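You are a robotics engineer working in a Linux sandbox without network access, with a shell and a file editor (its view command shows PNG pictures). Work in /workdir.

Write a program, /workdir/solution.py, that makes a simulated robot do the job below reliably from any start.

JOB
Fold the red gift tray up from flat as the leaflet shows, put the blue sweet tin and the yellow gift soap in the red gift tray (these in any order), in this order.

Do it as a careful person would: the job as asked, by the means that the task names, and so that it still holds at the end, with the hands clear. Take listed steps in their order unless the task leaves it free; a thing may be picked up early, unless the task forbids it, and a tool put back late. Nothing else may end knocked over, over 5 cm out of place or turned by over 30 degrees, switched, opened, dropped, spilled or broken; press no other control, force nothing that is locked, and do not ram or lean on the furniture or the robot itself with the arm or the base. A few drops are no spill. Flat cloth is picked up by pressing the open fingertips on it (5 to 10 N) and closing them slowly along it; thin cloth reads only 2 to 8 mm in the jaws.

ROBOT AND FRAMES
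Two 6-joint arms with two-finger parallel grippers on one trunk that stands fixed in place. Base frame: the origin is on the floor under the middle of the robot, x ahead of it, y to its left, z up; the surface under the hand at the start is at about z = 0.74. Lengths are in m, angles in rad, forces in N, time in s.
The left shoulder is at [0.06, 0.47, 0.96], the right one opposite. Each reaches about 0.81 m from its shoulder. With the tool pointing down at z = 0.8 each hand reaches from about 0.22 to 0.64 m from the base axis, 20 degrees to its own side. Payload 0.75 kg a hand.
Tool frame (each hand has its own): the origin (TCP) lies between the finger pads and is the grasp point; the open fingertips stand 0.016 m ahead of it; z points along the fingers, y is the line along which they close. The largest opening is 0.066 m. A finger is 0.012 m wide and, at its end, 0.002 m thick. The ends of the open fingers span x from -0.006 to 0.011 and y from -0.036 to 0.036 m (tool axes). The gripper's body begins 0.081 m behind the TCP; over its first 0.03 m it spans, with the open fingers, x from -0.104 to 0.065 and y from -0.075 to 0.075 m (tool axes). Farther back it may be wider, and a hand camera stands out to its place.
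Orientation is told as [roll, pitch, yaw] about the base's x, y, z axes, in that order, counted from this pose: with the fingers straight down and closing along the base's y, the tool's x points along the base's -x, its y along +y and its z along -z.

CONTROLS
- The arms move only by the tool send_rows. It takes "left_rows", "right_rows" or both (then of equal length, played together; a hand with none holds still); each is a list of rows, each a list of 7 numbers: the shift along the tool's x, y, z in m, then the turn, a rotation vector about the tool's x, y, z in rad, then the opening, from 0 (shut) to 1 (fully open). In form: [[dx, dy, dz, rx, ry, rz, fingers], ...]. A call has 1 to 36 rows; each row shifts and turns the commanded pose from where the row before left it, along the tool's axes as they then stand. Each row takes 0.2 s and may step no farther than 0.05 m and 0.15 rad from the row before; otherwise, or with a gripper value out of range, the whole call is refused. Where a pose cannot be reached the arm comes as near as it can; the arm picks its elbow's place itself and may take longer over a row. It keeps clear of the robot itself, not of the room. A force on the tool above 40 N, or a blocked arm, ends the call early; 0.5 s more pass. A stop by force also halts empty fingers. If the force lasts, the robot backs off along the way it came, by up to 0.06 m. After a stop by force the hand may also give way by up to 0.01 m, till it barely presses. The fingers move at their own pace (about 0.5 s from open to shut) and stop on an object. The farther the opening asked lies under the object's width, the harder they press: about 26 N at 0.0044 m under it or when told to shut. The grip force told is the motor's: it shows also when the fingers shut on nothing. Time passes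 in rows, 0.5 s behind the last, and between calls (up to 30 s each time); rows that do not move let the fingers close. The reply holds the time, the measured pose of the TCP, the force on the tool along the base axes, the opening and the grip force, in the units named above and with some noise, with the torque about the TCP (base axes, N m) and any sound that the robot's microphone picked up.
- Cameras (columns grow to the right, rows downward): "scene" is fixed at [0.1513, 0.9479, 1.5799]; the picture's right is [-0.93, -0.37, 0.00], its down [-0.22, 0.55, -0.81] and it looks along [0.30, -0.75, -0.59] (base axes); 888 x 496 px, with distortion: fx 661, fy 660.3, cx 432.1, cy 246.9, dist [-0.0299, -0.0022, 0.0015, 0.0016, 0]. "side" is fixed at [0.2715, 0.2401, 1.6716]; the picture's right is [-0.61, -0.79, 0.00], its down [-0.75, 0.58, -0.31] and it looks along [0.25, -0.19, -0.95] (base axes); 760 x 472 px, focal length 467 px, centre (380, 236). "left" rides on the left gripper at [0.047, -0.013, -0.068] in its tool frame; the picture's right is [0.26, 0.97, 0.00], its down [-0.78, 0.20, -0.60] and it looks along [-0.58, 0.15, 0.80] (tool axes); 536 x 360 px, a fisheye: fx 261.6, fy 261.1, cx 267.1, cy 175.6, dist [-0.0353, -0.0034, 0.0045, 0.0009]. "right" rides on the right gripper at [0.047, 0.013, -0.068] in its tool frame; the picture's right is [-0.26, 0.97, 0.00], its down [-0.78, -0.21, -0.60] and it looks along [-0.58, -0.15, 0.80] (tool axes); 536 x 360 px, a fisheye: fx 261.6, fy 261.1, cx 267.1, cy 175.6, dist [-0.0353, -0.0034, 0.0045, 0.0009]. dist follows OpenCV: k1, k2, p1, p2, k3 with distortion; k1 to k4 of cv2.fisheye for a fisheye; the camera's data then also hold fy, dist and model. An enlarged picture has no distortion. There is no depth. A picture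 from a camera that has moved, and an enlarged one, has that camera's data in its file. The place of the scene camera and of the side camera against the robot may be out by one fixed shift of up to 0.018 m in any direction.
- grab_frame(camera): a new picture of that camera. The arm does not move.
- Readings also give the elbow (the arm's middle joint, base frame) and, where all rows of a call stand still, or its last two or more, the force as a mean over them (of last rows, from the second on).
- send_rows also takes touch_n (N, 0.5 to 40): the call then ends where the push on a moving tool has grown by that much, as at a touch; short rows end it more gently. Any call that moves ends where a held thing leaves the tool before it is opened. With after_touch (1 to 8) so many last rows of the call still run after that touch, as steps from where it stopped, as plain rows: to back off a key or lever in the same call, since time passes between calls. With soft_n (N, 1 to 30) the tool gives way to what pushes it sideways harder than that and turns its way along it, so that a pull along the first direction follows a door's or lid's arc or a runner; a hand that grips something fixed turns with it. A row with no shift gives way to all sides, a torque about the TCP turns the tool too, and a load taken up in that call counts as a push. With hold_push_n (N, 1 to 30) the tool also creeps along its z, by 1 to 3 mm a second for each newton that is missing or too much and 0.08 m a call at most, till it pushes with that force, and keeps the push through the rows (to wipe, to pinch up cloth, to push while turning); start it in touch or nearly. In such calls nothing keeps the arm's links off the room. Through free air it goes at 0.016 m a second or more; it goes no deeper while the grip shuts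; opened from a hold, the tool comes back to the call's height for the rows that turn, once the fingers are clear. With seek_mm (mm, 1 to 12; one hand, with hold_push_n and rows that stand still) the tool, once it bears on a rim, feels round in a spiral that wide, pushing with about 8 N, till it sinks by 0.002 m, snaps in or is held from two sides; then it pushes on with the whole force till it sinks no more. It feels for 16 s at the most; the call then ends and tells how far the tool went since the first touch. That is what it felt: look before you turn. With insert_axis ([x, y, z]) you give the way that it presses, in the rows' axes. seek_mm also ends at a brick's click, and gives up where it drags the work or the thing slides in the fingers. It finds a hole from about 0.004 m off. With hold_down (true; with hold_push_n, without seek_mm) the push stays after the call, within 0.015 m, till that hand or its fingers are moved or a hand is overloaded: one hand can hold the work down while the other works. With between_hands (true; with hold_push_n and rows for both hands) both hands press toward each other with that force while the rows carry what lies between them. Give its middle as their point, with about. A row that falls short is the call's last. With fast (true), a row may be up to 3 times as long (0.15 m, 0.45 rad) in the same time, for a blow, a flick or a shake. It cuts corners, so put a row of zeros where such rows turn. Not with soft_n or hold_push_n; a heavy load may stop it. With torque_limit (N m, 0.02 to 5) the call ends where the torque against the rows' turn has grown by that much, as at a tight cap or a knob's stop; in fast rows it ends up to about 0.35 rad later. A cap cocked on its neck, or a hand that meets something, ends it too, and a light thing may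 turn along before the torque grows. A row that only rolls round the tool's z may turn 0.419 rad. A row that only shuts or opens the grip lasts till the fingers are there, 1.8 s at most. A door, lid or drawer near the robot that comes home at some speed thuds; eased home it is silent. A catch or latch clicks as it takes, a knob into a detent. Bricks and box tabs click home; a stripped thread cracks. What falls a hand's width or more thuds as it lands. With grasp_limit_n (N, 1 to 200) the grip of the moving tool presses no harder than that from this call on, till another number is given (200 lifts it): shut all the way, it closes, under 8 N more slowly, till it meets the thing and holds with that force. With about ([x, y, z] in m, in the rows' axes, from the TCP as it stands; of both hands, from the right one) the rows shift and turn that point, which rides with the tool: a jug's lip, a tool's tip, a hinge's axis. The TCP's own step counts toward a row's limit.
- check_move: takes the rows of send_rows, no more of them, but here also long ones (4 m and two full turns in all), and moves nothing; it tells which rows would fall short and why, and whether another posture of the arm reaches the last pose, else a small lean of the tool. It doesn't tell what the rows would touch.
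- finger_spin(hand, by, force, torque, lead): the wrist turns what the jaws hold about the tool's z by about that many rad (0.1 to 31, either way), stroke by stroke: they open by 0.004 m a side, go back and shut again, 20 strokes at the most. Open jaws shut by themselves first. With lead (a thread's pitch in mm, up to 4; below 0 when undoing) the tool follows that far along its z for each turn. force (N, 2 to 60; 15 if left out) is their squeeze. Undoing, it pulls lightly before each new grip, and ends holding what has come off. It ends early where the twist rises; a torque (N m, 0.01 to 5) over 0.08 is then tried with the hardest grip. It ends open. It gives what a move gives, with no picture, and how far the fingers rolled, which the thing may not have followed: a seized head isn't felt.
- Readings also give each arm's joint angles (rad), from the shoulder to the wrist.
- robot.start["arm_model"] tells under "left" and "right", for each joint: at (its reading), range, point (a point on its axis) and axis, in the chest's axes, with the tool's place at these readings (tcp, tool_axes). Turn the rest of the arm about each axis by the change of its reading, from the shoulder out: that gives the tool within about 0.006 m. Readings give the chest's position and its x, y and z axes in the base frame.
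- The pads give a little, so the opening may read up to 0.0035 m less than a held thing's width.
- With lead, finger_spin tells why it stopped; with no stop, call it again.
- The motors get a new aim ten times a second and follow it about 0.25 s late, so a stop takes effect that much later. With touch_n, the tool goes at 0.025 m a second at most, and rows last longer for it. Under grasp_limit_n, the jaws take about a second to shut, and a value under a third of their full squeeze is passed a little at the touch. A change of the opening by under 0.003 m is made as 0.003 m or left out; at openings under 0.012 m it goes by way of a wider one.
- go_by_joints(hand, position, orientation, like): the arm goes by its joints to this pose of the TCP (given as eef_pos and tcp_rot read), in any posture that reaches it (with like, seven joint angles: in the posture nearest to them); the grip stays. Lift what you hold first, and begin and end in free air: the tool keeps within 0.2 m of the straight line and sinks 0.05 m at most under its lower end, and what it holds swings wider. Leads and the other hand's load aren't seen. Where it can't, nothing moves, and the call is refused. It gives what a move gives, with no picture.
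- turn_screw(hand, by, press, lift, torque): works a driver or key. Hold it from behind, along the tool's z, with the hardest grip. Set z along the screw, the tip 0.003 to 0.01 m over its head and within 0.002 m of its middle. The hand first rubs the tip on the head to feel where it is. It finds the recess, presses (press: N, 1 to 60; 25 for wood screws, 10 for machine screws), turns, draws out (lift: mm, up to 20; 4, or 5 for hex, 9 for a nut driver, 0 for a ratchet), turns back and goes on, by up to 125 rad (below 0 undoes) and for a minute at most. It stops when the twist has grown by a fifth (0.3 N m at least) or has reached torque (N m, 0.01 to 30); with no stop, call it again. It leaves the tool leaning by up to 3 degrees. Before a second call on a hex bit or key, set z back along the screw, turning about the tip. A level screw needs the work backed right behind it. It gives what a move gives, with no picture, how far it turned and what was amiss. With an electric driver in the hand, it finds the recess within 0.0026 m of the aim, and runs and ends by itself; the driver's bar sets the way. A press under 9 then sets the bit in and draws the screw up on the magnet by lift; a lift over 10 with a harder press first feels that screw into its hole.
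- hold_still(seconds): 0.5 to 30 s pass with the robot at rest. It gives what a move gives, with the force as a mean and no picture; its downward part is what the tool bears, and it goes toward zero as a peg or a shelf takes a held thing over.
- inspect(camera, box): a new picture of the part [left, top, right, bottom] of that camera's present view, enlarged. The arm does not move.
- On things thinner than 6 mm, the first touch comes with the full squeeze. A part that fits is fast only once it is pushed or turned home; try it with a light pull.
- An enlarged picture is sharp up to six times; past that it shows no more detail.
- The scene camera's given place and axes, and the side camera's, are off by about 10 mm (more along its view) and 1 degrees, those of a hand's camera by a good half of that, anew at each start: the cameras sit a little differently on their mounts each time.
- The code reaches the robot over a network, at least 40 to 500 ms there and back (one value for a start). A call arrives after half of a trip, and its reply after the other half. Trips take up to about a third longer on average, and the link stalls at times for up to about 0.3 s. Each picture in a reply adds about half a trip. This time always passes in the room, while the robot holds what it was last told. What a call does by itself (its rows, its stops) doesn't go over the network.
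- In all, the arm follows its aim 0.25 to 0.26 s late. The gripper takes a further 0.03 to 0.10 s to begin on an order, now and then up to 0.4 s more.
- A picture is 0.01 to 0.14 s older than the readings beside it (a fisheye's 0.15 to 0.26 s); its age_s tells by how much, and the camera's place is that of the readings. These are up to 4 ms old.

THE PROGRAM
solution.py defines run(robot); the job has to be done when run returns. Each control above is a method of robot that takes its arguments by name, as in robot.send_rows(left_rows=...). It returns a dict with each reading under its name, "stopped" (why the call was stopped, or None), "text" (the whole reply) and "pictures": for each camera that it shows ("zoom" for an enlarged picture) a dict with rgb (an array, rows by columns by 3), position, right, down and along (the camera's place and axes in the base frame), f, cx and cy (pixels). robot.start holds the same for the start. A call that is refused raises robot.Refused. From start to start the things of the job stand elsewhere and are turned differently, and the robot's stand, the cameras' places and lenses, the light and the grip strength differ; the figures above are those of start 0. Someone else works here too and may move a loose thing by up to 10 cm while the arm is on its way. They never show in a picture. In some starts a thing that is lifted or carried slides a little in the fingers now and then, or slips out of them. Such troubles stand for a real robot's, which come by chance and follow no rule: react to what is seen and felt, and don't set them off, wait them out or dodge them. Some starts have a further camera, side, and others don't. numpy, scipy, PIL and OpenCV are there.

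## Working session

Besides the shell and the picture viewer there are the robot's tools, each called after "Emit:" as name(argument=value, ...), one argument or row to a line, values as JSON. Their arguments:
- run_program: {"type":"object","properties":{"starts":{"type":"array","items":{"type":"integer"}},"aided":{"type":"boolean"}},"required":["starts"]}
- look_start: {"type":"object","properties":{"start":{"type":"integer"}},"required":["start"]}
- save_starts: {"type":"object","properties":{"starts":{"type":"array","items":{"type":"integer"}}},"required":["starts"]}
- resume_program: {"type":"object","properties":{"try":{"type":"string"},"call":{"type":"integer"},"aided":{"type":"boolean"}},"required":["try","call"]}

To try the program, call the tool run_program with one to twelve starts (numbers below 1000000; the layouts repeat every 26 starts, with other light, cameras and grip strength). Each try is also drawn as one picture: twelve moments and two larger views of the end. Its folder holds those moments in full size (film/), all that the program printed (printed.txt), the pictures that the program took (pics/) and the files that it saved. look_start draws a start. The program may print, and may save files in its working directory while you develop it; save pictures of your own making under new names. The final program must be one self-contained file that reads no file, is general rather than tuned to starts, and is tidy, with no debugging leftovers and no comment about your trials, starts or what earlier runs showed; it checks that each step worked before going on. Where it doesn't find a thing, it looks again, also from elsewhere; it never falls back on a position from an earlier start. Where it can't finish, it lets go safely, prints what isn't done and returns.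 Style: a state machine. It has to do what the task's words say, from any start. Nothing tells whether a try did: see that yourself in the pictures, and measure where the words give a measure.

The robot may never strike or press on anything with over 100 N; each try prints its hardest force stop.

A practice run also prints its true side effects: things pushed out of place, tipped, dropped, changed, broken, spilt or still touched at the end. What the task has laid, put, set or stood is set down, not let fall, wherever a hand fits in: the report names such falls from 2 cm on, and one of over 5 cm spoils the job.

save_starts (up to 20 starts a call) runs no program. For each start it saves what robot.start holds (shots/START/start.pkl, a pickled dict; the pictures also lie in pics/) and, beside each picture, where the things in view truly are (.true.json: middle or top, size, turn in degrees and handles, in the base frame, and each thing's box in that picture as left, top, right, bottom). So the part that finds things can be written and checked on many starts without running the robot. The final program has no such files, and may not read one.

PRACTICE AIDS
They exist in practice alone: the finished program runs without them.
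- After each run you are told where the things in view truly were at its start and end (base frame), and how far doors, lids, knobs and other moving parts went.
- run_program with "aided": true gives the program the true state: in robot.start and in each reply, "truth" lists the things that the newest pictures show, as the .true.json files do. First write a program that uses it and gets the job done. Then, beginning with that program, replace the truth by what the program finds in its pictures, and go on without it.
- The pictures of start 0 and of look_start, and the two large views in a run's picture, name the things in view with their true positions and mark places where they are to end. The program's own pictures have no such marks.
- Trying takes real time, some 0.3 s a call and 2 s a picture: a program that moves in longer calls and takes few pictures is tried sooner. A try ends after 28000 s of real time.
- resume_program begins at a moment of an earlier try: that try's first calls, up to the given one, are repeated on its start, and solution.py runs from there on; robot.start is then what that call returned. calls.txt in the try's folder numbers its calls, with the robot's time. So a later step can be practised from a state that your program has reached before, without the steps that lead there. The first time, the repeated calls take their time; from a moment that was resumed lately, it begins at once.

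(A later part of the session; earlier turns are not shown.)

Emit:
run_program(
  starts=[2,5,8,10,17,3,4,6],
  aided=true,
)

```text
start 2: the program ran to its end; ended at 832 s after 349 calls; force stops 0; side effects: none; picture: runs/070_start2/film.png
truly, at the start (base frame, m): red gift tray middle [0.494, -0.047, 0.741], turned -66.0 degrees; blue sweet tin middle [0.491, 0.455, 0.76], turned -33.0 degrees; red gift tray inside top [0.497, -0.045, 0.742], turned -66.0 degrees; yellow gift soap middle [0.352, -0.235, 0.756], turned 67.0 degrees; red gift tray front wall middle [0.405, -0.086, 0.741], turned to 0.0 degrees (shut 90.0, open 0.0); red gift tray left front ear middle [0.352, 0.038, 0.741], turned to 0.0 degrees (shut 90.0, open 0.0); red gift tray right front ear middle [0.46, -0.209, 0.741], turned to 0.0 degrees (shut 90.0, open 0.0); red gift tray left outer wall middle [0.44, 0.074, 0.741], turned to 0.0 degrees (shut 90.0, open 0.0); red gift tray right outer wall middle [0.547, -0.168, 0.741], turned to 0.0 degrees (shut 90.0, open 0.0); red gift tray left inner wall middle [0.418, 0.125, 0.741], turned to 0.0 degrees (shut 90.0, open 0.0); red gift tray left wall top middle [0.429, 0.1, 0.741], turned to 0.0 degrees (shut 90.0, open 0.0); red gift tray right wall top middle [0.558, -0.194, 0.741], turned to 0.0 degrees (shut 90.0, open 0.0); red gift tray right inner wall middle [0.569, -0.219, 0.741], turned to 0.0 degrees (shut 90.0, open 0.0); red gift tray back wall middle [0.582, -0.008, 0.741], turned to 0.0 degrees (shut 90.0, open 0.0); red gift tray left back ear middle [0.527, 0.115, 0.741], turned to 0.0 degrees (shut 90.0, open 0.0); red gift tray right back ear middle [0.635, -0.132, 0.741], turned to 0.0 degrees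 (shut 90.0, open 0.0)
truly, at the end (base frame, m): red gift tray middle [0.361, 0.002, 0.741], turned -85.0 degrees; blue sweet tin middle [0.491, 0.455, 0.76], turned -33.0 degrees; red gift tray inside top [0.365, 0.002, 0.742], turned -85.0 degrees; yellow gift soap middle [0.525, -0.329, 0.756], turned 0.0 degrees; red gift tray left inner wall middle [0.344, 0.189, 0.741], turned to 0.1 degrees (shut 90.0, open 0.0); red gift tray right inner wall middle [0.377, -0.186, 0.741], turned to 0.1 degrees (shut 90.0, open 0.0); red gift tray right front ear middle [0.277, -0.141, 0.741], turned to 0.0 degrees (shut 90.0, open 0.0); red gift tray left wall top middle [0.346, 0.161, 0.741], turned to -0.0 degrees (shut 90.0, open 0.0); red gift tray right wall top middle [0.375, -0.158, 0.741], turned to -0.1 degrees (shut 90.0, open 0.0); red gift tray left outer wall middle [0.349, 0.133, 0.741], turned to -0.0 degrees (shut 90.0, open 0.0); red gift tray right outer wall middle [0.372, -0.13, 0.741], turned to -0.0 degrees (shut 90.0, open 0.0); red gift tray left front ear middle [0.253, 0.128, 0.742], turned to 1.0 degrees (shut 90.0, open 0.0); red gift tray left back ear middle [0.444, 0.145, 0.742], turned to 1.1 degrees (shut 90.0, open 0.0); red gift tray right back ear middle [0.468, -0.124, 0.741], turned to 0.0 degrees (shut 90.0, open 0.0); red gift tray front wall middle [0.264, -0.007, 0.741], turned to 0.1 degrees (shut 90.0, open 0.0); red gift tray back wall middle [0.457, 0.01, 0.741], turned to 0.0 degrees (shut 90.0, open 0.0)
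truly, parts that move: red gift tray front wall turns from 90 (shut) to 0 (open) degrees: 0 at the start, 0 to 0.1 on the way, 0.1 at the end; red gift tray left front ear turns from 90 (shut) to 0 (open) degrees: 0 at the start, 0 to 1.3 on the way, 1 at the end; red gift tray right front ear turns from 90 (shut) to 0 (open) degrees: 0 at the start, 0 to 0.2 on the way, 0 at the end; red gift tray left outer wall turns from 90 (shut) to 0 (open) degrees: 0 at the start, -0.1 to 7.3 on the way, -0 at the end; red gift tray right outer wall turns from 90 (shut) to 0 (open) degrees: 0 at the start, -0.6 to 0.7 on the way, -0 at the end; red gift tray left inner wall turns from 90 (shut) to 0 (open) degrees: 0 at the start, 0 to 3 on the way, 0.1 at the end; red gift tray left wall top turns from 90 (shut) to 0 (open) degrees: 0 at the start, -0.1 to 3.4 on the way, -0 at the end; red gift tray right wall top turns from 90 (shut) to 0 (open) degrees: 0 at the start, -0.2 to 0.3 on the way, -0.1 at the end

start 5: the program ran to its end; ended at 905 s after 344 calls; force stops 0; side effects: none; picture: runs/070_start5/film.png
truly, at the start (base frame, m): red gift tray middle [0.389, 0.203, 0.741], turned 93.0 degrees; blue sweet tin middle [0.663, 0.253, 0.76], turned 23.0 degrees; red gift tray inside top [0.385, 0.203, 0.742], turned 93.0 degrees; yellow gift soap middle [0.488, -0.236, 0.756], turned 95.0 degrees; red gift tray left inner wall middle [0.399, 0.015, 0.741], turned to 0.0 degrees (shut 90.0, open 0.0); red gift tray left wall top middle [0.398, 0.043, 0.741], turned to 0.0 degrees (shut 90.0, open 0.0); red gift tray left back ear middle [0.301, 0.063, 0.741], turned to 0.0 degrees (shut 90.0, open 0.0); red gift tray left outer wall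 middle [0.396, 0.071, 0.741], turned to 0.0 degrees (shut 90.0, open 0.0); red gift tray back wall middle [0.292, 0.197, 0.741], turned to -0.0 degrees (shut 90.0, open 0.0); red gift tray right outer wall middle [0.382, 0.335, 0.741], turned to 0.0 degrees (shut 90.0, open 0.0); red gift tray right back ear middle [0.286, 0.332, 0.741], turned to 0.0 degrees (shut 90.0, open 0.0); red gift tray left front ear middle [0.492, 0.073, 0.741], turned to 0.0 degrees (shut 90.0, open 0.0); red gift tray right wall top middle [0.38, 0.363, 0.741], turned to 0.0 degrees (shut 90.0, open 0.0); red gift tray front wall middle [0.486, 0.208, 0.741], turned to 0.0 degrees (shut 90.0, open 0.0); red gift tray right inner wall middle [0.379, 0.391, 0.741], turned to 0.0 degrees (shut 90.0, open 0.0); red gift tray right front ear middle [0.477, 0.343, 0.741], turned to 0.0 degrees (shut 90.0, open 0.0)
truly, at the end (base frame, m): red gift tray middle [0.385, -0.009, 0.741], turned 91.0 degrees; blue sweet tin middle [0.386, 0.037, 0.762], turned -31.0 degrees; red gift tray inside top [0.381, -0.009, 0.742], turned 91.0 degrees; yellow gift soap middle [0.388, -0.059, 0.758], turned -89.0 degrees; red gift tray left wall top middle [0.386, -0.113, 0.793], turned to 87.2 degrees (shut 90.0, open 0.0); red gift tray left back ear middle [0.347, -0.113, 0.766], turned to 89.6 degrees (shut 90.0, open 0.0); red gift tray right wall top middle [0.384, 0.094, 0.793], turned to 87.1 degrees (shut 90.0, open 0.0); red gift tray left outer wall middle [0.386, -0.115, 0.767], turned to 89.5 degrees (shut 90.0, open 0.0); red gift tray left inner wall middle [0.386, -0.111, 0.768], turned to 93.1 degrees (shut 90.0, open 0.0); red gift tray right back ear middle [0.344, 0.094, 0.766], turned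 to 89.6 degrees (shut 90.0, open 0.0); red gift tray right outer wall middle [0.384, 0.097, 0.767], turned to 89.5 degrees (shut 90.0, open 0.0); red gift tray right inner wall middle [0.384, 0.092, 0.768], turned to 93.0 degrees (shut 90.0, open 0.0); red gift tray left front ear middle [0.426, -0.112, 0.766], turned to 89.6 degrees (shut 90.0, open 0.0); red gift tray right front ear middle [0.423, 0.095, 0.766], turned to 89.6 degrees (shut 90.0, open 0.0); red gift tray back wall middle [0.314, -0.01, 0.767], turned to 89.8 degrees (shut 90.0, open 0.0); red gift tray front wall middle [0.456, -0.008, 0.767], turned to 89.4 degrees (shut 90.0, open 0.0)
truly, parts that move: red gift tray left inner wall turns from 90 (shut) to 0 (open) degrees: 0 at the start, 0 to 108.6 on the way, 93.1 at the end; red gift tray left wall top turns from 90 (shut) to 0 (open) degrees: 0 at the start, -0.1 to 103.8 on the way, 87.2 at the end; red gift tray left back ear turns from 90 (shut) to 0 (open) degrees: 0 at the start, 0 to 149.6 on the way, 89.6 at the end; red gift tray left outer wall turns from 90 (shut) to 0 (open) degrees: 0 at the start, 0 to 90.5 on the way, 89.5 at the end; red gift tray back wall turns from 90 (shut) to 0 (open) degrees: -0 at the start, -0 to 126.3 on the way, 89.8 at the end; red gift tray right outer wall turns from 90 (shut) to 0 (open) degrees: 0 at the start, 0 to 90.5 on the way, 89.5 at the end; red gift tray right back ear turns from 90 (shut) to 0 (open) degrees: 0 at the start, -0.3 to 149.9 on the way, 89.6 at the end; red gift tray left front ear turns from 90 (shut) to 0 (open) degrees: 0 at the start, -13.3 to 148.8 on the way, 89.6 at the end

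start 8: the program ran to its end; ended at 1041 s after 402 calls; force stops 0; side effects: none; picture: runs/070_start8/film.png
truly, at the start (base frame, m): red gift tray middle [0.419, 0.028, 0.741], turned 112.0 degrees; blue sweet tin middle [0.679, 0.221, 0.76], turned 138.0 degrees; red gift tray inside top [0.416, 0.026, 0.742], turned 112.0 degrees; yellow gift soap middle [0.561, -0.246, 0.756], turned -50.0 degrees; watch pillow middle [0.43, 0.695, 0.758], turned -90.0 degrees; ring pad middle [0.43, 0.605, 0.758], turned -90.0 degrees; lantern panel middle [0.609, -0.74, 0.796], turned -90.0 degrees; lantern panel middle [0.646, -0.74, 0.796], turned -90.0 degrees; teal box lid middle [0.575, 0.65, 0.763], turned -90.0 degrees; battery candle middle [0.62, -0.61, 0.768], turned -90.0 degrees; lantern panel middle [0.683, -0.74, 0.796], turned -90.0 degrees; panel rack middle [0.665, -0.74, 0.752], turned -90.0 degrees
truly, at the end (base frame, m): red gift tray middle [0.381, -0.017, 0.741], turned 89.0 degrees; blue sweet tin middle [0.386, 0.031, 0.762], turned 85.0 degrees; red gift tray inside top [0.377, -0.017, 0.742], turned 89.0 degrees; yellow gift soap middle [0.38, -0.065, 0.758], turned 89.0 degrees; red gift tray left wall top middle [0.38, -0.121, 0.793], turned to 87.2 degrees (shut 90.0, open 0.0); red gift tray left back ear middle [0.34, -0.121, 0.766], turned to 89.6 degrees (shut 90.0, open 0.0); red gift tray left outer wall middle [0.38, -0.123, 0.767], turned to 89.5 degrees (shut 90.0, open 0.0); red gift tray left inner wall middle [0.38, -0.119, 0.768], turned to 93.1 degrees (shut 90.0, open 0.0); red gift tray right wall top middle [0.382, 0.086, 0.793], turned to 87.1 degrees (shut 90.0, open 0.0); red gift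 tray right back ear middle [0.342, 0.087, 0.766], turned to 89.6 degrees (shut 90.0, open 0.0); red gift tray left front ear middle [0.419, -0.122, 0.766], turned to 89.6 degrees (shut 90.0, open 0.0); red gift tray right outer wall middle [0.382, 0.089, 0.767], turned to 89.5 degrees (shut 90.0, open 0.0); red gift tray right inner wall middle [0.382, 0.084, 0.768], turned to 92.7 degrees (shut 90.0, open 0.0); red gift tray right front ear middle [0.422, 0.086, 0.766], turned to 89.6 degrees (shut 90.0, open 0.0); red gift tray back wall middle [0.309, -0.017, 0.767], turned to 89.1 degrees (shut 90.0, open 0.0); red gift tray front wall middle [0.452, -0.018, 0.767], turned to 89.3 degrees (shut 90.0, open 0.0)
truly, parts that move: red gift tray right inner wall turns from 90 (shut) to 0 (open) degrees: 0 at the start, 0 to 106.5 on the way, 92.7 at the end; red gift tray right wall top turns from 90 (shut) to 0 (open) degrees: 0 at the start, -0.1 to 104.1 on the way, 87.1 at the end; red gift tray right outer wall turns from 90 (shut) to 0 (open) degrees: 0 at the start, 0 to 90.5 on the way, 89.5 at the end; red gift tray right front ear turns from 90 (shut) to 0 (open) degrees: 0 at the start, -11.6 to 145.9 on the way, 89.6 at the end; red gift tray left back ear turns from 90 (shut) to 0 (open) degrees: 0 at the start, 0 to 149 on the way, 89.6 at the end; red gift tray right back ear turns from 90 (shut) to 0 (open) degrees: 0 at the start, -0.2 to 150.1 on the way, 89.6 at the end; red gift tray left inner wall turns from 90 (shut) to 0 (open) degrees: 0 at the start, 0 to 107.3 on the way, 93.1 at the end; red gift tray left wall top turns from 90 (shut) to 0 (open) degrees: 0 at the start, -0.2 to 103.9 on the way, 87.2 at the end

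start 10: the program ran to its end; ended at 849 s after 353 calls; force stops 0; side effects: none; picture: runs/070_start10/film.png
truly, at the start (base frame, m): red gift tray middle [0.468, 0.002, 0.741], turned -63.0 degrees; blue sweet tin middle [0.47, 0.285, 0.76], turned 39.0 degrees; red gift tray inside top [0.471, 0.004, 0.742], turned -63.0 degrees; yellow gift soap middle [0.65, -0.247, 0.756], turned -147.0 degrees; red gift tray left inner wall middle [0.382, 0.17, 0.741], turned to 0.0 degrees (shut 90.0, open 0.0); red gift tray left wall top middle [0.395, 0.145, 0.741], turned to 0.0 degrees (shut 90.0, open 0.0); red gift tray left outer wall middle [0.408, 0.119, 0.741], turned to 0.0 degrees (shut 90.0, open 0.0); red gift tray left back ear middle [0.491, 0.166, 0.741], turned to 0.0 degrees (shut 90.0, open 0.0); red gift tray left front ear middle [0.321, 0.079, 0.741], turned to 0.0 degrees (shut 90.0, open 0.0); red gift tray back wall middle [0.554, 0.046, 0.741], turned to 0.0 degrees (shut 90.0, open 0.0); red gift tray front wall middle [0.381, -0.042, 0.741], turned to 0.0 degrees (shut 90.0, open 0.0); lantern panel middle [0.609, -0.74, 0.796], turned -90.0 degrees; lantern panel middle [0.646, -0.74, 0.796], turned -90.0 degrees; battery candle middle [0.62, -0.61, 0.768], turned -90.0 degrees; lantern panel middle [0.683, -0.74, 0.796], turned -90.0 degrees; panel rack middle [0.665, -0.74, 0.752], turned -90.0 degrees
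truly, at the end (base frame, m): red gift tray middle [0.383, -0.012, 0.741], turned -89.0 degrees; blue sweet tin middle [0.383, 0.035, 0.762], turned -10.0 degrees; red gift tray inside top [0.387, -0.012, 0.742], turned -89.0 degrees; yellow gift soap middle [0.386, -0.065, 0.758], turned -88.0 degrees; red gift tray right wall top middle [0.385, -0.116, 0.793], turned to 87.4 degrees (shut 90.0, open 0.0); red gift tray right front ear middle [0.346, -0.117, 0.765], turned to 89.6 degrees (shut 90.0, open 0.0); red gift tray left wall top middle [0.381, 0.091, 0.793], turned to 87.2 degrees (shut 90.0, open 0.0); red gift tray right outer wall middle [0.385, -0.118, 0.767], turned to 89.5 degrees (shut 90.0, open 0.0); red gift tray right inner wall middle [0.385, -0.113, 0.768], turned to 92.1 degrees (shut 90.0, open 0.0); red gift tray left front ear middle [0.342, 0.091, 0.765], turned to 89.6 degrees (shut 90.0, open 0.0); red gift tray left outer wall middle [0.381, 0.094, 0.767], turned to 89.5 degrees (shut 90.0, open 0.0); red gift tray left inner wall middle [0.381, 0.089, 0.768], turned to 91.9 degrees (shut 90.0, open 0.0); red gift tray right back ear middle [0.425, -0.115, 0.766], turned to 89.6 degrees (shut 90.0, open 0.0); red gift tray left back ear middle [0.421, 0.092, 0.766], turned to 89.6 degrees (shut 90.0, open 0.0); red gift tray front wall middle [0.312, -0.014, 0.767], turned to 90.1 degrees (shut 90.0, open 0.0); red gift tray back wall middle [0.455, -0.011, 0.767], turned to 89.4 degrees (shut 90.0, open 0.0)
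truly, parts that move: red gift tray left inner wall turns from 90 (shut) to 0 (open) degrees: 0 at the start, 0 to 107.5 on the way, 91.9 at the end; red gift tray left wall top turns from 90 (shut) to 0 (open) degrees: 0 at the start, -0.2 to 104.2 on the way, 87.2 at the end; red gift tray left outer wall turns from 90 (shut) to 0 (open) degrees: 0 at the start, 0 to 90.5 on the way, 89.5 at the end; red gift tray left back ear turns from 90 (shut) to 0 (open) degrees: 0 at the start, -7.4 to 148.2 on the way, 89.6 at the end; red gift tray left front ear turns from 90 (shut) to 0 (open) degrees: 0 at the start, -0.4 to 148.7 on the way, 89.6 at the end; red gift tray back wall turns from 90 (shut) to 0 (open) degrees: 0 at the start, 0 to 140.3 on the way, 89.4 at the end; red gift tray front wall turns from 90 (shut) to 0 (open) degrees: 0 at the start, -0.1 to 128.3 on the way, 90.1 at the end; red gift tray right front ear turns from 90 (shut) to 0 (open) degrees: 0 at the start, -0.4 to 149.2 on the way, 89.6 at the end

start 17: the program ran to its end; ended at 1142 s after 414 calls; force stops 0; side effects: none; picture: runs/070_start17/film.png
truly, at the start (base frame, m): red gift tray middle [0.392, -0.025, 0.741], turned 64.0 degrees; blue sweet tin middle [0.639, 0.362, 0.76], turned 29.0 degrees; red gift tray inside top [0.389, -0.023, 0.742], turned 64.0 degrees; yellow gift soap middle [0.583, -0.303, 0.756], turned -17.0 degrees; red gift tray left front ear middle [0.418, -0.189, 0.741], turned to 0.0 degrees (shut 90.0, open 0.0); red gift tray left wall top middle [0.321, -0.169, 0.741], turned to 0.0 degrees (shut 90.0, open 0.0); red gift tray left inner wall middle [0.309, -0.194, 0.741], turned to 0.0 degrees (shut 90.0, open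 0.0); red gift tray left outer wall middle [0.334, -0.143, 0.741], turned to 0.0 degrees (shut 90.0, open 0.0); watch pillow middle [0.38, 0.645, 0.758], turned -90.0 degrees; red gift tray left back ear middle [0.247, -0.104, 0.741], turned to 0.0 degrees (shut 90.0, open 0.0); red gift tray front wall middle [0.479, -0.068, 0.741], turned to 0.0 degrees (shut 90.0, open 0.0); ring pad middle [0.38, 0.555, 0.758], turned -90.0 degrees; red gift tray back wall middle [0.305, 0.018, 0.741], turned to 0.0 degrees (shut 90.0, open 0.0); teal box lid middle [0.525, 0.6, 0.763], turned -90.0 degrees; red gift tray right outer wall middle [0.45, 0.093, 0.741], turned to 0.0 degrees (shut 90.0, open 0.0); red gift tray right front ear middle [0.538, 0.054, 0.741], turned to 0.0 degrees (shut 90.0, open 0.0)
truly, at the end (base frame, m): red gift tray middle [0.4, -0.017, 0.741], turned 89.0 degrees; blue sweet tin middle [0.401, 0.03, 0.762], turned -51.0 degrees; red gift tray inside top [0.396, -0.017, 0.742], turned 89.0 degrees; yellow gift soap middle [0.401, -0.064, 0.758], turned -91.0 degrees; red gift tray left wall top middle [0.398, -0.121, 0.793], turned to 87.2 degrees (shut 90.0, open 0.0); red gift tray left back ear middle [0.359, -0.12, 0.766], turned to 89.6 degrees (shut 90.0, open 0.0); red gift tray left outer wall middle [0.398, -0.123, 0.767], turned to 89.5 degrees (shut 90.0, open 0.0); red gift tray left inner wall middle [0.398, -0.119, 0.768], turned to 93.1 degrees (shut 90.0, open 0.0); red gift tray right wall top middle [0.401, 0.086, 0.793], turned to 87.0 degrees (shut 90.0, open 0.0); red gift tray right back ear middle [0.361, 0.087, 0.766], turned to 89.6 degrees (shut 90.0, open 0.0); red gift tray right outer wall middle [0.401, 0.089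, 0.767], turned to 89.5 degrees (shut 90.0, open 0.0); red gift tray left front ear middle [0.438, -0.121, 0.766], turned to 89.6 degrees (shut 90.0, open 0.0); red gift tray right inner wall middle [0.401, 0.084, 0.768], turned to 93.0 degrees (shut 90.0, open 0.0); red gift tray right front ear middle [0.44, 0.086, 0.766], turned to 89.6 degrees (shut 90.0, open 0.0); red gift tray back wall middle [0.328, -0.016, 0.767], turned to 89.6 degrees (shut 90.0, open 0.0); red gift tray front wall middle [0.471, -0.018, 0.767], turned to 89.4 degrees (shut 90.0, open 0.0)
truly, parts that move: red gift tray left front ear turns from 90 (shut) to 0 (open) degrees: 0 at the start, -10.8 to 147.3 on the way, 89.6 at the end; red gift tray left wall top turns from 90 (shut) to 0 (open) degrees: 0 at the start, -0.1 to 104.4 on the way, 87.2 at the end; red gift tray left inner wall turns from 90 (shut) to 0 (open) degrees: 0 at the start, 0 to 108.7 on the way, 93.1 at the end; red gift tray left outer wall turns from 90 (shut) to 0 (open) degrees: 0 at the start, -0.1 to 90.5 on the way, 89.5 at the end; red gift tray left back ear turns from 90 (shut) to 0 (open) degrees: 0 at the start, 0 to 149.9 on the way, 89.6 at the end; red gift tray front wall turns from 90 (shut) to 0 (open) degrees: 0 at the start, 0 to 142.9 on the way, 89.4 at the end; red gift tray back wall turns from 90 (shut) to 0 (open) degrees: 0 at the start, 0 to 127.6 on the way, 89.6 at the end; red gift tray right outer wall turns from 90 (shut) to 0 (open) degrees: 0 at the start, 0 to 90.7 on the way, 89.5 at the end

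start 3: the program ran to its end; ended at 807 s after 293 calls; force stops 0; side effects: none; picture: runs/070_start3/film.png
truly, at the start (base frame, m): red gift tray middle [0.461, 0.009, 0.741], turned 65.0 degrees; blue sweet tin middle [0.555, 0.299, 0.76], turned 159.0 degrees; red gift tray inside top [0.458, 0.011, 0.742], turned 65.0 degrees; yellow gift soap middle [0.382, -0.34, 0.756], turned -49.0 degrees; red gift tray left inner wall middle [0.382, -0.161, 0.741], turned to 0.0 degrees (shut 90.0, open 0.0); red gift tray left wall top middle [0.393, -0.136, 0.741], turned to 0.0 degrees (shut 90.0, open 0.0); red gift tray left front ear middle [0.491, -0.154, 0.741], turned to 0.0 degrees (shut 90.0, open 0.0); red gift tray left outer wall middle [0.405, -0.11, 0.741], turned to 0.0 degrees (shut 90.0, open 0.0); red gift tray back wall middle [0.373, 0.05, 0.741], turned to 0.0 degrees (shut 90.0, open 0.0); red gift tray right back ear middle [0.432, 0.172, 0.741], turned to 0.0 degrees (shut 90.0, open 0.0); red gift tray left back ear middle [0.317, -0.073, 0.741], turned to 0.0 degrees (shut 90.0, open 0.0); red gift tray right outer wall middle [0.517, 0.129, 0.741], turned to 0.0 degrees (shut 90.0, open 0.0); red gift tray right wall top middle [0.529, 0.154, 0.741], turned to 0.0 degrees (shut 90.0, open 0.0); red gift tray front wall middle [0.549, -0.032, 0.741], turned to 0.0 degrees (shut 90.0, open 0.0); red gift tray right inner wall middle [0.541, 0.18, 0.741], turned to 0.0 degrees (shut 90.0, open 0.0); red gift tray right front ear middle [0.605, 0.091, 0.741], turned to 0.0 degrees (shut 90.0, open 0.0)
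truly, at the end (base frame, m): red gift tray middle [0.39, 0.033, 0.741], turned 91.0 degrees; blue sweet tin middle [0.522, 0.332, 0.76], turned 178.0 degrees; red gift tray inside top [0.386, 0.033, 0.742], turned 91.0 degrees; yellow gift soap middle [0.524, -0.334, 0.756], turned 0.0 degrees; red gift tray right inner wall middle [0.387, 0.215, 0.773], turned to 0.9 degrees (shut 90.0, open 0.0); red gift tray right back ear middle [0.342, 0.137, 0.773], turned to 88.9 degrees (shut 90.0, open 0.0); red gift tray right wall top middle [0.387, 0.19, 0.761], turned to 0.8 degrees (shut 90.0, open 0.0); red gift tray right outer wall middle [0.388, 0.163, 0.751], turned to 22.1 degrees (shut 90.0, open 0.0); red gift tray left inner wall middle [0.394, -0.155, 0.742], turned to 0.1 degrees (shut 90.0, open 0.0); red gift tray right front ear middle [0.432, 0.139, 0.771], turned to 88.0 degrees (shut 90.0, open 0.0); red gift tray left back ear middle [0.346, -0.072, 0.773], turned to 88.3 degrees (shut 90.0, open 0.0); red gift tray left wall top middle [0.393, -0.127, 0.741], turned to -0.1 degrees (shut 90.0, open 0.0); red gift tray left outer wall middle [0.393, -0.099, 0.741], turned to 0.5 degrees (shut 90.0, open 0.0); red gift tray left front ear middle [0.436, -0.071, 0.771], turned to 87.2 degrees (shut 90.0, open 0.0); red gift tray back wall middle [0.313, 0.032, 0.766], turned to 75.8 degrees (shut 90.0, open 0.0); red gift tray front wall middle [0.466, 0.035, 0.767], turned to 80.1 degrees (shut 90.0, open 0.0)
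truly, parts that move: red gift tray left inner wall turns from 90 (shut) to 0 (open) degrees: 0 at the start, 0 to 0.2 on the way, 0.1 at the end; red gift tray left wall top turns from 90 (shut) to 0 (open) degrees: 0 at the start, -0.1 to 0 on the way, -0.1 at the end; red gift tray left front ear turns from 90 (shut) to 0 (open) degrees: 0 at the start, -5.1 to 148.3 on the way, 87.2 at the end; red gift tray left outer wall turns from 90 (shut) to 0 (open) degrees: 0 at the start, 0 to 0.6 on the way, 0.5 at the end; red gift tray back wall turns from 90 (shut) to 0 (open) degrees: 0 at the start, 0 to 127.3 on the way, 75.8 at the end; red gift tray right back ear turns from 90 (shut) to 0 (open) degrees: 0 at the start, 0 to 150.2 on the way, 88.9 at the end; red gift tray left back ear turns from 90 (shut) to 0 (open) degrees: 0 at the start, 0 to 149.8 on the way, 88.3 at the end; red gift tray right outer wall turns from 90 (shut) to 0 (open) degrees: 0 at the start, 0 to 82.5 on the way, 22.1 at the end

start 4: the program ran to its end; ended at 866 s after 354 calls; force stops 0; side effects: none; picture: runs/070_start4/film.png
truly, at the start (base frame, m): red gift tray middle [0.444, -0.026, 0.741], turned -85.0 degrees; blue sweet tin middle [0.352, 0.346, 0.76], turned 5.0 degrees; red gift tray inside top [0.448, -0.025, 0.742], turned -85.0 degrees; yellow gift soap middle [0.5, -0.3, 0.756], turned 172.0 degrees; red gift tray left inner wall middle [0.427, 0.162, 0.741], turned to 0.0 degrees (shut 90.0, open 0.0); red gift tray left wall top middle [0.429, 0.134, 0.741], turned to 0.0 degrees (shut 90.0, open 0.0); red gift tray left outer wall middle [0.432, 0.106, 0.741], turned to 0.0 degrees (shut 90.0, open 0.0); red gift tray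 left front ear middle [0.336, 0.1, 0.741], turned to 0.0 degrees (shut 90.0, open 0.0); red gift tray left back ear middle [0.527, 0.118, 0.741], turned to 0.0 degrees (shut 90.0, open 0.0); red gift tray right front ear middle [0.361, -0.169, 0.741], turned to 0.0 degrees (shut 90.0, open 0.0); red gift tray front wall middle [0.347, -0.034, 0.741], turned to 0.0 degrees (shut 90.0, open 0.0); red gift tray right outer wall middle [0.456, -0.157, 0.741], turned to 0.0 degrees (shut 90.0, open 0.0); red gift tray right wall top middle [0.459, -0.185, 0.741], turned to 0.0 degrees (shut 90.0, open 0.0); red gift tray right inner wall middle [0.462, -0.213, 0.741], turned to 0.0 degrees (shut 90.0, open 0.0); red gift tray back wall middle [0.541, -0.017, 0.741], turned to 0.0 degrees (shut 90.0, open 0.0); red gift tray right back ear middle [0.552, -0.151, 0.741], turned to 0.0 degrees (shut 90.0, open 0.0)
truly, at the end (base frame, m): red gift tray middle [0.395, -0.016, 0.741], turned -89.0 degrees; blue sweet tin middle [0.397, 0.031, 0.762], turned -44.0 degrees; red gift tray inside top [0.399, -0.015, 0.742], turned -89.0 degrees; yellow gift soap middle [0.398, -0.064, 0.758], turned 91.0 degrees; red gift tray right wall top middle [0.397, -0.119, 0.793], turned to 88.0 degrees (shut 90.0, open 0.0); red gift tray right front ear middle [0.358, -0.12, 0.766], turned to 89.6 degrees (shut 90.0, open 0.0); red gift tray left wall top middle [0.392, 0.088, 0.793], turned to 87.1 degrees (shut 90.0, open 0.0); red gift tray right outer wall middle [0.397, -0.122, 0.767], turned to 89.5 degrees (shut 90.0, open 0.0); red gift tray left front ear middle [0.353, 0.087, 0.766], turned to 89.6 degrees (shut 90.0, open 0.0); red gift tray right inner wall middle [0.397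, -0.117, 0.768], turned to 91.8 degrees (shut 90.0, open 0.0); red gift tray left outer wall middle [0.392, 0.09, 0.767], turned to 89.5 degrees (shut 90.0, open 0.0); red gift tray left inner wall middle [0.392, 0.086, 0.768], turned to 92.9 degrees (shut 90.0, open 0.0); red gift tray right back ear middle [0.437, -0.118, 0.766], turned to 89.6 degrees (shut 90.0, open 0.0); red gift tray left back ear middle [0.432, 0.089, 0.766], turned to 89.6 degrees (shut 90.0, open 0.0); red gift tray front wall middle [0.323, -0.017, 0.767], turned to 89.3 degrees (shut 90.0, open 0.0); red gift tray back wall middle [0.466, -0.014, 0.767], turned to 89.4 degrees (shut 90.0, open 0.0)
truly, parts that move: red gift tray left inner wall turns from 90 (shut) to 0 (open) degrees: 0 at the start, 0 to 108.7 on the way, 92.9 at the end; red gift tray left wall top turns from 90 (shut) to 0 (open) degrees: 0 at the start, -0.1 to 103.5 on the way, 87.1 at the end; red gift tray left outer wall turns from 90 (shut) to 0 (open) degrees: 0 at the start, 0 to 90.5 on the way, 89.5 at the end; red gift tray left front ear turns from 90 (shut) to 0 (open) degrees: 0 at the start, -0.3 to 150 on the way, 89.6 at the end; red gift tray left back ear turns from 90 (shut) to 0 (open) degrees: 0 at the start, -11.4 to 149.2 on the way, 89.6 at the end; red gift tray right front ear turns from 90 (shut) to 0 (open) degrees: 0 at the start, -0.6 to 149.1 on the way, 89.6 at the end; red gift tray front wall turns from 90 (shut) to 0 (open) degrees: 0 at the start, 0 to 127 on the way, 89.3 at the end; red gift tray right outer wall turns from 90 (shut) to 0 (open) degrees: 0 at the start, -3.5 to 90.5 on the way, 89.5 at the end

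start 6: the program ran to its end; ended at 862 s after 357 calls; force stops 0; side effects: none; picture: runs/070_start6/film.png
truly, at the start (base frame, m): red gift tray middle [0.441, 0.051, 0.741], turned -99.0 degrees; blue sweet tin middle [0.336, 0.292, 0.76], turned 19.0 degrees; red gift tray inside top [0.445, 0.05, 0.742], turned -99.0 degrees; yellow gift soap middle [0.6, -0.286, 0.756], turned 18.0 degrees; red gift tray left front ear middle [0.369, 0.2, 0.741], turned to 0.0 degrees (shut 90.0, open 0.0); red gift tray front wall middle [0.346, 0.066, 0.741], turned to 0.0 degrees (shut 90.0, open 0.0); lantern panel middle [0.559, -0.79, 0.796], turned -90.0 degrees; lantern panel middle [0.596, -0.79, 0.796], turned -90.0 degrees; red gift tray left outer wall middle [0.462, 0.181, 0.741], turned to 0.0 degrees (shut 90.0, open 0.0); red gift tray left wall top middle [0.467, 0.209, 0.741], turned to 0.0 degrees (shut 90.0, open 0.0); red gift tray left inner wall middle [0.471, 0.237, 0.741], turned to 0.0 degrees (shut 90.0, open 0.0); lantern panel middle [0.633, -0.79, 0.796], turned -90.0 degrees; battery candle middle [0.57, -0.66, 0.768], turned -90.0 degrees; red gift tray right front ear middle [0.326, -0.067, 0.741], turned to 0.0 degrees (shut 90.0, open 0.0); panel rack middle [0.615, -0.79, 0.752], turned -90.0 degrees; red gift tray left back ear middle [0.557, 0.169, 0.741], turned to 0.0 degrees (shut 90.0, open 0.0)
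truly, at the end (base frame, m): red gift tray middle [0.389, -0.023, 0.741], turned -92.0 degrees; blue sweet tin middle [0.391, 0.025, 0.762], turned -23.0 degrees; red gift tray inside top [0.393, -0.023, 0.742], turned -92.0 degrees; yellow gift soap middle [0.39, -0.066, 0.758], turned 89.0 degrees; red gift tray right wall top middle [0.385, -0.126, 0.793], turned to 87.2 degrees (shut 90.0, open 0.0); red gift tray right front ear middle [0.345, -0.125, 0.766], turned to 89.6 degrees (shut 90.0, open 0.0); red gift tray right outer wall middle [0.385, -0.129, 0.767], turned to 89.5 degrees (shut 90.0, open 0.0); red gift tray right inner wall middle [0.385, -0.124, 0.768], turned to 93.1 degrees (shut 90.0, open 0.0); red gift tray left wall top middle [0.392, 0.081, 0.793], turned to 87.3 degrees (shut 90.0, open 0.0); red gift tray left front ear middle [0.353, 0.082, 0.766], turned to 89.6 degrees (shut 90.0, open 0.0); red gift tray right back ear middle [0.425, -0.128, 0.766], turned to 89.6 degrees (shut 90.0, open 0.0); red gift tray left outer wall middle [0.392, 0.083, 0.767], turned to 89.5 degrees (shut 90.0, open 0.0); red gift tray left inner wall middle [0.392, 0.078, 0.768], turned to 91.9 degrees (shut 90.0, open 0.0); red gift tray left back ear middle [0.432, 0.08, 0.766], turned to 89.6 degrees (shut 90.0, open 0.0); red gift tray front wall middle [0.317, -0.02, 0.767], turned to 89.3 degrees (shut 90.0, open 0.0); red gift tray back wall middle [0.46, -0.025, 0.767], turned to 89.3 degrees (shut 90.0, open 0.0)
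truly, parts that move: red gift tray left front ear turns from 90 (shut) to 0 (open) degrees: 0 at the start, -0.1 to 149 on the way, 89.6 at the end; red gift tray front wall turns from 90 (shut) to 0 (open) degrees: 0 at the start, 0 to 127.8 on the way, 89.3 at the end; red gift tray left outer wall turns from 90 (shut) to 0 (open) degrees: 0 at the start, 0 to 90.5 on the way, 89.5 at the end; red gift tray left wall top turns from 90 (shut) to 0 (open) degrees: 0 at the start, -0.2 to 103.9 on the way, 87.3 at the end; red gift tray left inner wall turns from 90 (shut) to 0 (open) degrees: 0 at the start, 0 to 107.6 on the way, 91.9 at the end; red gift tray right front ear turns from 90 (shut) to 0 (open) degrees: 0 at the start, 0 to 149.3 on the way, 89.6 at the end; red gift tray left back ear turns from 90 (shut) to 0 (open) degrees: 0 at the start, -21.4 to 147.1 on the way, 89.6 at the end; red gift tray right inner wall turns from 90 (shut) to 0 (open) degrees: 0 at the start, 0 to 107.3 on the way, 93.1 at the end
```

```bash
cd /workdir; ./st 070; ./pu 070
```

```text
== 070_start10
0:calib_c. 48:set_a.bst 65:drag_b.fw 77:drag_b.fw 87:raise_w.fw 124:raise_w.nw 155:fold_e.rnw 171:fold_e.rfw 183:fold_e.lnw 206:fold_e.lfw 218:raise_e.l 232:roll_e.l 
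  !252 ['heard: click, click']
 259:raise_e.r 281:roll_e.r 
  !297 ['heard: click, click']
 304:put_i.bst 333:put_i.ygs 
  >The tray is folded, and the tin and the soap are in it.
  >[353 848s] END (383,-12,1) N90 F89 LN90 LF90 RN90 RF90 Lo90 Lt87 Li92 Ro90 Rt87 Ri92
== 070_start17
0:calib_c. 48:drag_b.fw 58:drag_b.fw 68:drag_b.fw 77:drag_b.fw 89:drag_b.fw 101:drag_b.fw 111:raise_w.fw 149:raise_w.nw 
  >raise_wall near wall: the wall is not in the fingers
 182:raise_w.nw 211:fold_e.rnw 227:fold_e.rfw 239:fold_e.lnw 262:fold_e.lfw 274:raise_e.l 287:roll_e.l 
  !309 ['heard: click, click']
 316:raise_e.r 338:roll_e.r 
  !360 ['heard: click, click']
 367:put_i.bst 394:put_i.ygs 
  >The tray is folded, and the tin and the soap are in it.
  >[414 1140s] END (400,-17,-1) N90 F89 LN90 LF90 RN90 RF90 Lo90 Lt87 Li93 Ro90 Rt87 Ri93
== 070_start2
0:calib_c. 
  !15 ['left hand out of reach, approached as far as the arm can: row 6 (row 6: the arm is stretched; short by 0.
  >calibrate: the blank was seen too seldom
 47:calib_c. 95:set_a.ygs 113:drag_b.fw 123:raise_w.fw 
  >raise_wall far wall: the wall is not in the fingers
 158:drag_b.fw 167:raise_w.fw 
  >raise_wall far wall: the wall is not in the fingers
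 200:drag_b.fw 209:raise_w.fw 
  >raise_wall far wall: the wall is not in the fingers
 244:drag_b.fw 253:drag_b.fw 261:drag_b.fw 269:drag_b.fw 277:drag_b.fw 286:drag_b.fw 294:drag_b.fw 303:drag_b.fw 312:drag_b.fw 320:drag_b.fw 328:drag_b.fw 
  >Gave up at "drag_blank far wall". Not done: raise_wall far wall, raise_wall near wall, fold_ear right near wall, fold_ear right far wall, fold_ear lef
  >[349 832s] END (361,2,5)
== 070_start3
0:calib_c. 48:set_a.ygs 65:set_a.bst 82:drag_b.fw 91:drag_b.fw 99:raise_w.fw 136:raise_w.nw 165:fold_e.rnw 181:fold_e.rfw 193:fold_e.lnw 216:fold_e.lfw 228:raise_e.l 243:fold_e.lnw 255:fold_e.lnw 
  >fold_ear left near wall: the ear is not in the fingers
 273:fold_e.lnw 
  >fold_ear left near wall: the ear is not in the fingers
 293:fold_e.lnw 
  >stopped
  >[293 806s] END (390,33,1) N76 F80 LN89 LF88 RN88 RF87 Lo22
== 070_start4
0:calib_c. 48:set_a.bst 65:set_a.ygs 83:drag_b.fw 91:raise_w.fw 127:raise_w.nw 156:fold_e.rnw 172:fold_e.rfw 184:fold_e.lnw 207:fold_e.lfw 219:raise_e.l 232:roll_e.l 
  !254 ['heard: click, click']
 261:raise_e.r 283:roll_e.r 
  !299 ['heard: click, click']
 305:put_i.bst 334:put_i.ygs 
  >The tray is folded, and the tin and the soap are in it.
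  >[354 865s] END (395,-16,1) N89 F89 LN90 LF90 RN90 RF90 Lo90 Lt87 Li93 Ro90 Rt88 Ri92
== 070_start5
0:calib_c. 48:set_a.ygs 65:drag_b.fw 73:raise_w.fw 109:raise_w.nw 138:fold_e.rnw 154:fold_e.rfw 166:fold_e.lnw 189:fold_e.lfw 201:raise_e.l 214:roll_e.l 
  !228 ['heard: click, click']
 235:raise_e.r 257:roll_e.r 
  !271 ['heard: click, click']
 278:put_i.bst 285:set_a.bst 304:put_i.bst 324:put_i.ygs 
  >The tray is folded, and the tin and the soap are in it.
  >[344 904s] END (385,-9,1) N90 F89 LN90 LF90 RN90 RF90 Lo90 Lt87 Li93 Ro90 Rt87 Ri93
== 070_start6
0:calib_c. 48:set_a.bst 65:set_a.ygs 84:drag_b.fw 96:raise_w.fw 132:raise_w.nw 161:fold_e.rnw 177:fold_e.rfw 189:fold_e.lnw 212:fold_e.lfw 224:raise_e.l 237:roll_e.l 
  !250 ['heard: click, click']
 257:raise_e.r 279:roll_e.r 
  !300 ['heard: click, click']
 307:put_i.bst 335:put_i.ygs 
  >The tray is folded, and the tin and the soap are in it.
  >[357 862s] END (389,-23,-2) N89 F89 LN90 LF90 RN90 RF90 Lo90 Lt87 Li92 Ro90 Rt87 Ri93
== 070_start8
0:calib_c. 48:set_a.ygs 67:drag_b.fw 79:drag_b.fw 91:raise_w.fw 129:raise_w.nw 
  >raise_wall near wall: the wall is not in the fingers
 162:raise_w.nw 191:fold_e.rnw 207:fold_e.rfw 219:fold_e.lnw 242:fold_e.lfw 254:raise_e.l 267:roll_e.l 
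  !281 ['heard: click, click']
 288:raise_e.r 310:roll_e.r 
  !331 ['heard: click, click']
 338:put_i.bst 345:set_a.bst 362:put_i.bst 382:put_i.ygs 
  >The tray is folded, and the tin and the soap are in it.
  >[402 1040s] END (381,-17,-1) N89 F89 LN90 LF90 RN90 RF90 Lo90 Lt87 Li93 Ro90 Rt87 Ri93
070s10 87 F lg:0/w59/x76 l:0/w59/x76 l:7/w59/x75 rg:8/w59/x74 r:35/w57/x73 r:53/w48/x69 lg:54/w4/x68
070s10 124 N lg:0/w61/x21 l:0/w61/x21 l:7/w61/x21 rg:8/w60/x21 r:32/w59/x22 r:51/w51/x24 lg:51/w2/x27
070s17 111 F lg:0/w58/x66 l:0/w57/x66 l:7/w57/x66 rg:7/w62/x66 r:28/w47/x56 r:52/w47/x57 lg:57/w3/x54
070s17 149 N lg:0/w51/x28 l:0/w40/x28 l:0/w40/x28 rg:0/w62/x28 r:0/w40/x25 r:0/w39/x25 lg:0/w0/x25 FAIL
070s17 182 N lg:0/w57/x30 l:0/w57/x30 l:7/w56/x30 rg:7/w61/x30 r:32/w58/x30 r:49/w49/x34 lg:54/w1/x35
070s2 123 F lg:0/w60/x77 l:0/w55/x76 l:0/w42/x75 rg:0/w60/x75 r:0/w41/x73 r:0/w39/x74 lg:0/w0/x73 FAIL
070s2 167 F lg:0/w60/x75 l:0/w52/x73 l:0/w41/x72 rg:0/w60/x72 r:0/w39/x71 r:0/w38/x72 lg:0/w0/x72 FAIL
070s2 209 F lg:0/w50/x63 l:0/w42/x61 l:0/w41/x61 rg:0/w59/x60 r:0/w39/x58 r:0/w38/x58 lg:0/w0/x58 FAIL
070s3 99 F lg:0/w54/x85 l:0/w54/x85 l:6/w54/x84 rg:6/w60/x84 r:34/w57/x80 r:53/w48/x77 lg:55/w4/x75
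070s3 136 N lg:0/w62/x27 l:0/w62/x27 l:8/w61/x27 rg:8/w62/x27 r:32/w60/x28 r:49/w49/x32 lg:50/w2/x34
070s4 91 F lg:0/w60/x85 l:0/w60/x85 l:7/w60/x85 rg:8/w62/x85 r:35/w59/x79 r:52/w48/x73 lg:57/w3/x71
070s4 127 N lg:0/w57/x21 l:0/w56/x21 l:7/w56/x21 rg:7/w60/x21 r:30/w56/x22 r:48/w49/x25 lg:52/w2/x27
070s5 73 F lg:0/w60/x74 l:0/w59/x74 l:7/w59/x74 rg:8/w62/x74 r:33/w56/x63 r:52/w48/x61 lg:54/w4/x59
070s5 109 N lg:0/w55/x15 l:0/w54/x16 l:7/w54/x16 rg:7/w59/x16 r:30/w57/x17 r:47/w50/x18 lg:49/w2/x22
070s6 96 F lg:0/w58/x78 l:0/w58/x78 l:8/w57/x78 rg:7/w60/x76 r:35/w58/x75 r:53/w48/x72 lg:54/w5/x70
070s6 132 N lg:0/w58/x21 l:0/w58/x21 l:7/w58/x21 rg:7/w63/x21 r:32/w60/x21 r:48/w48/x27 lg:48/w3/x28
070s8 91 F lg:0/w59/x71 l:0/w59/x71 l:7/w59/x71 rg:8/w60/x71 r:35/w58/x70 r:54/w48/x66 lg:56/w4/x64
070s8 129 N lg:0/w42/x14 l:0/w39/x14 l:0/w39/x14 rg:0/w41/x15 r:0/w40/x15 r:0/w39/x15 lg:0/w0/x15 FAIL
070s8 162 N lg:0/w53/x19 l:0/w51/x19 l:6/w50/x19 rg:7/w62/x19 r:30/w58/x20 r:46/w48/x26 lg:47/w3/x28
```

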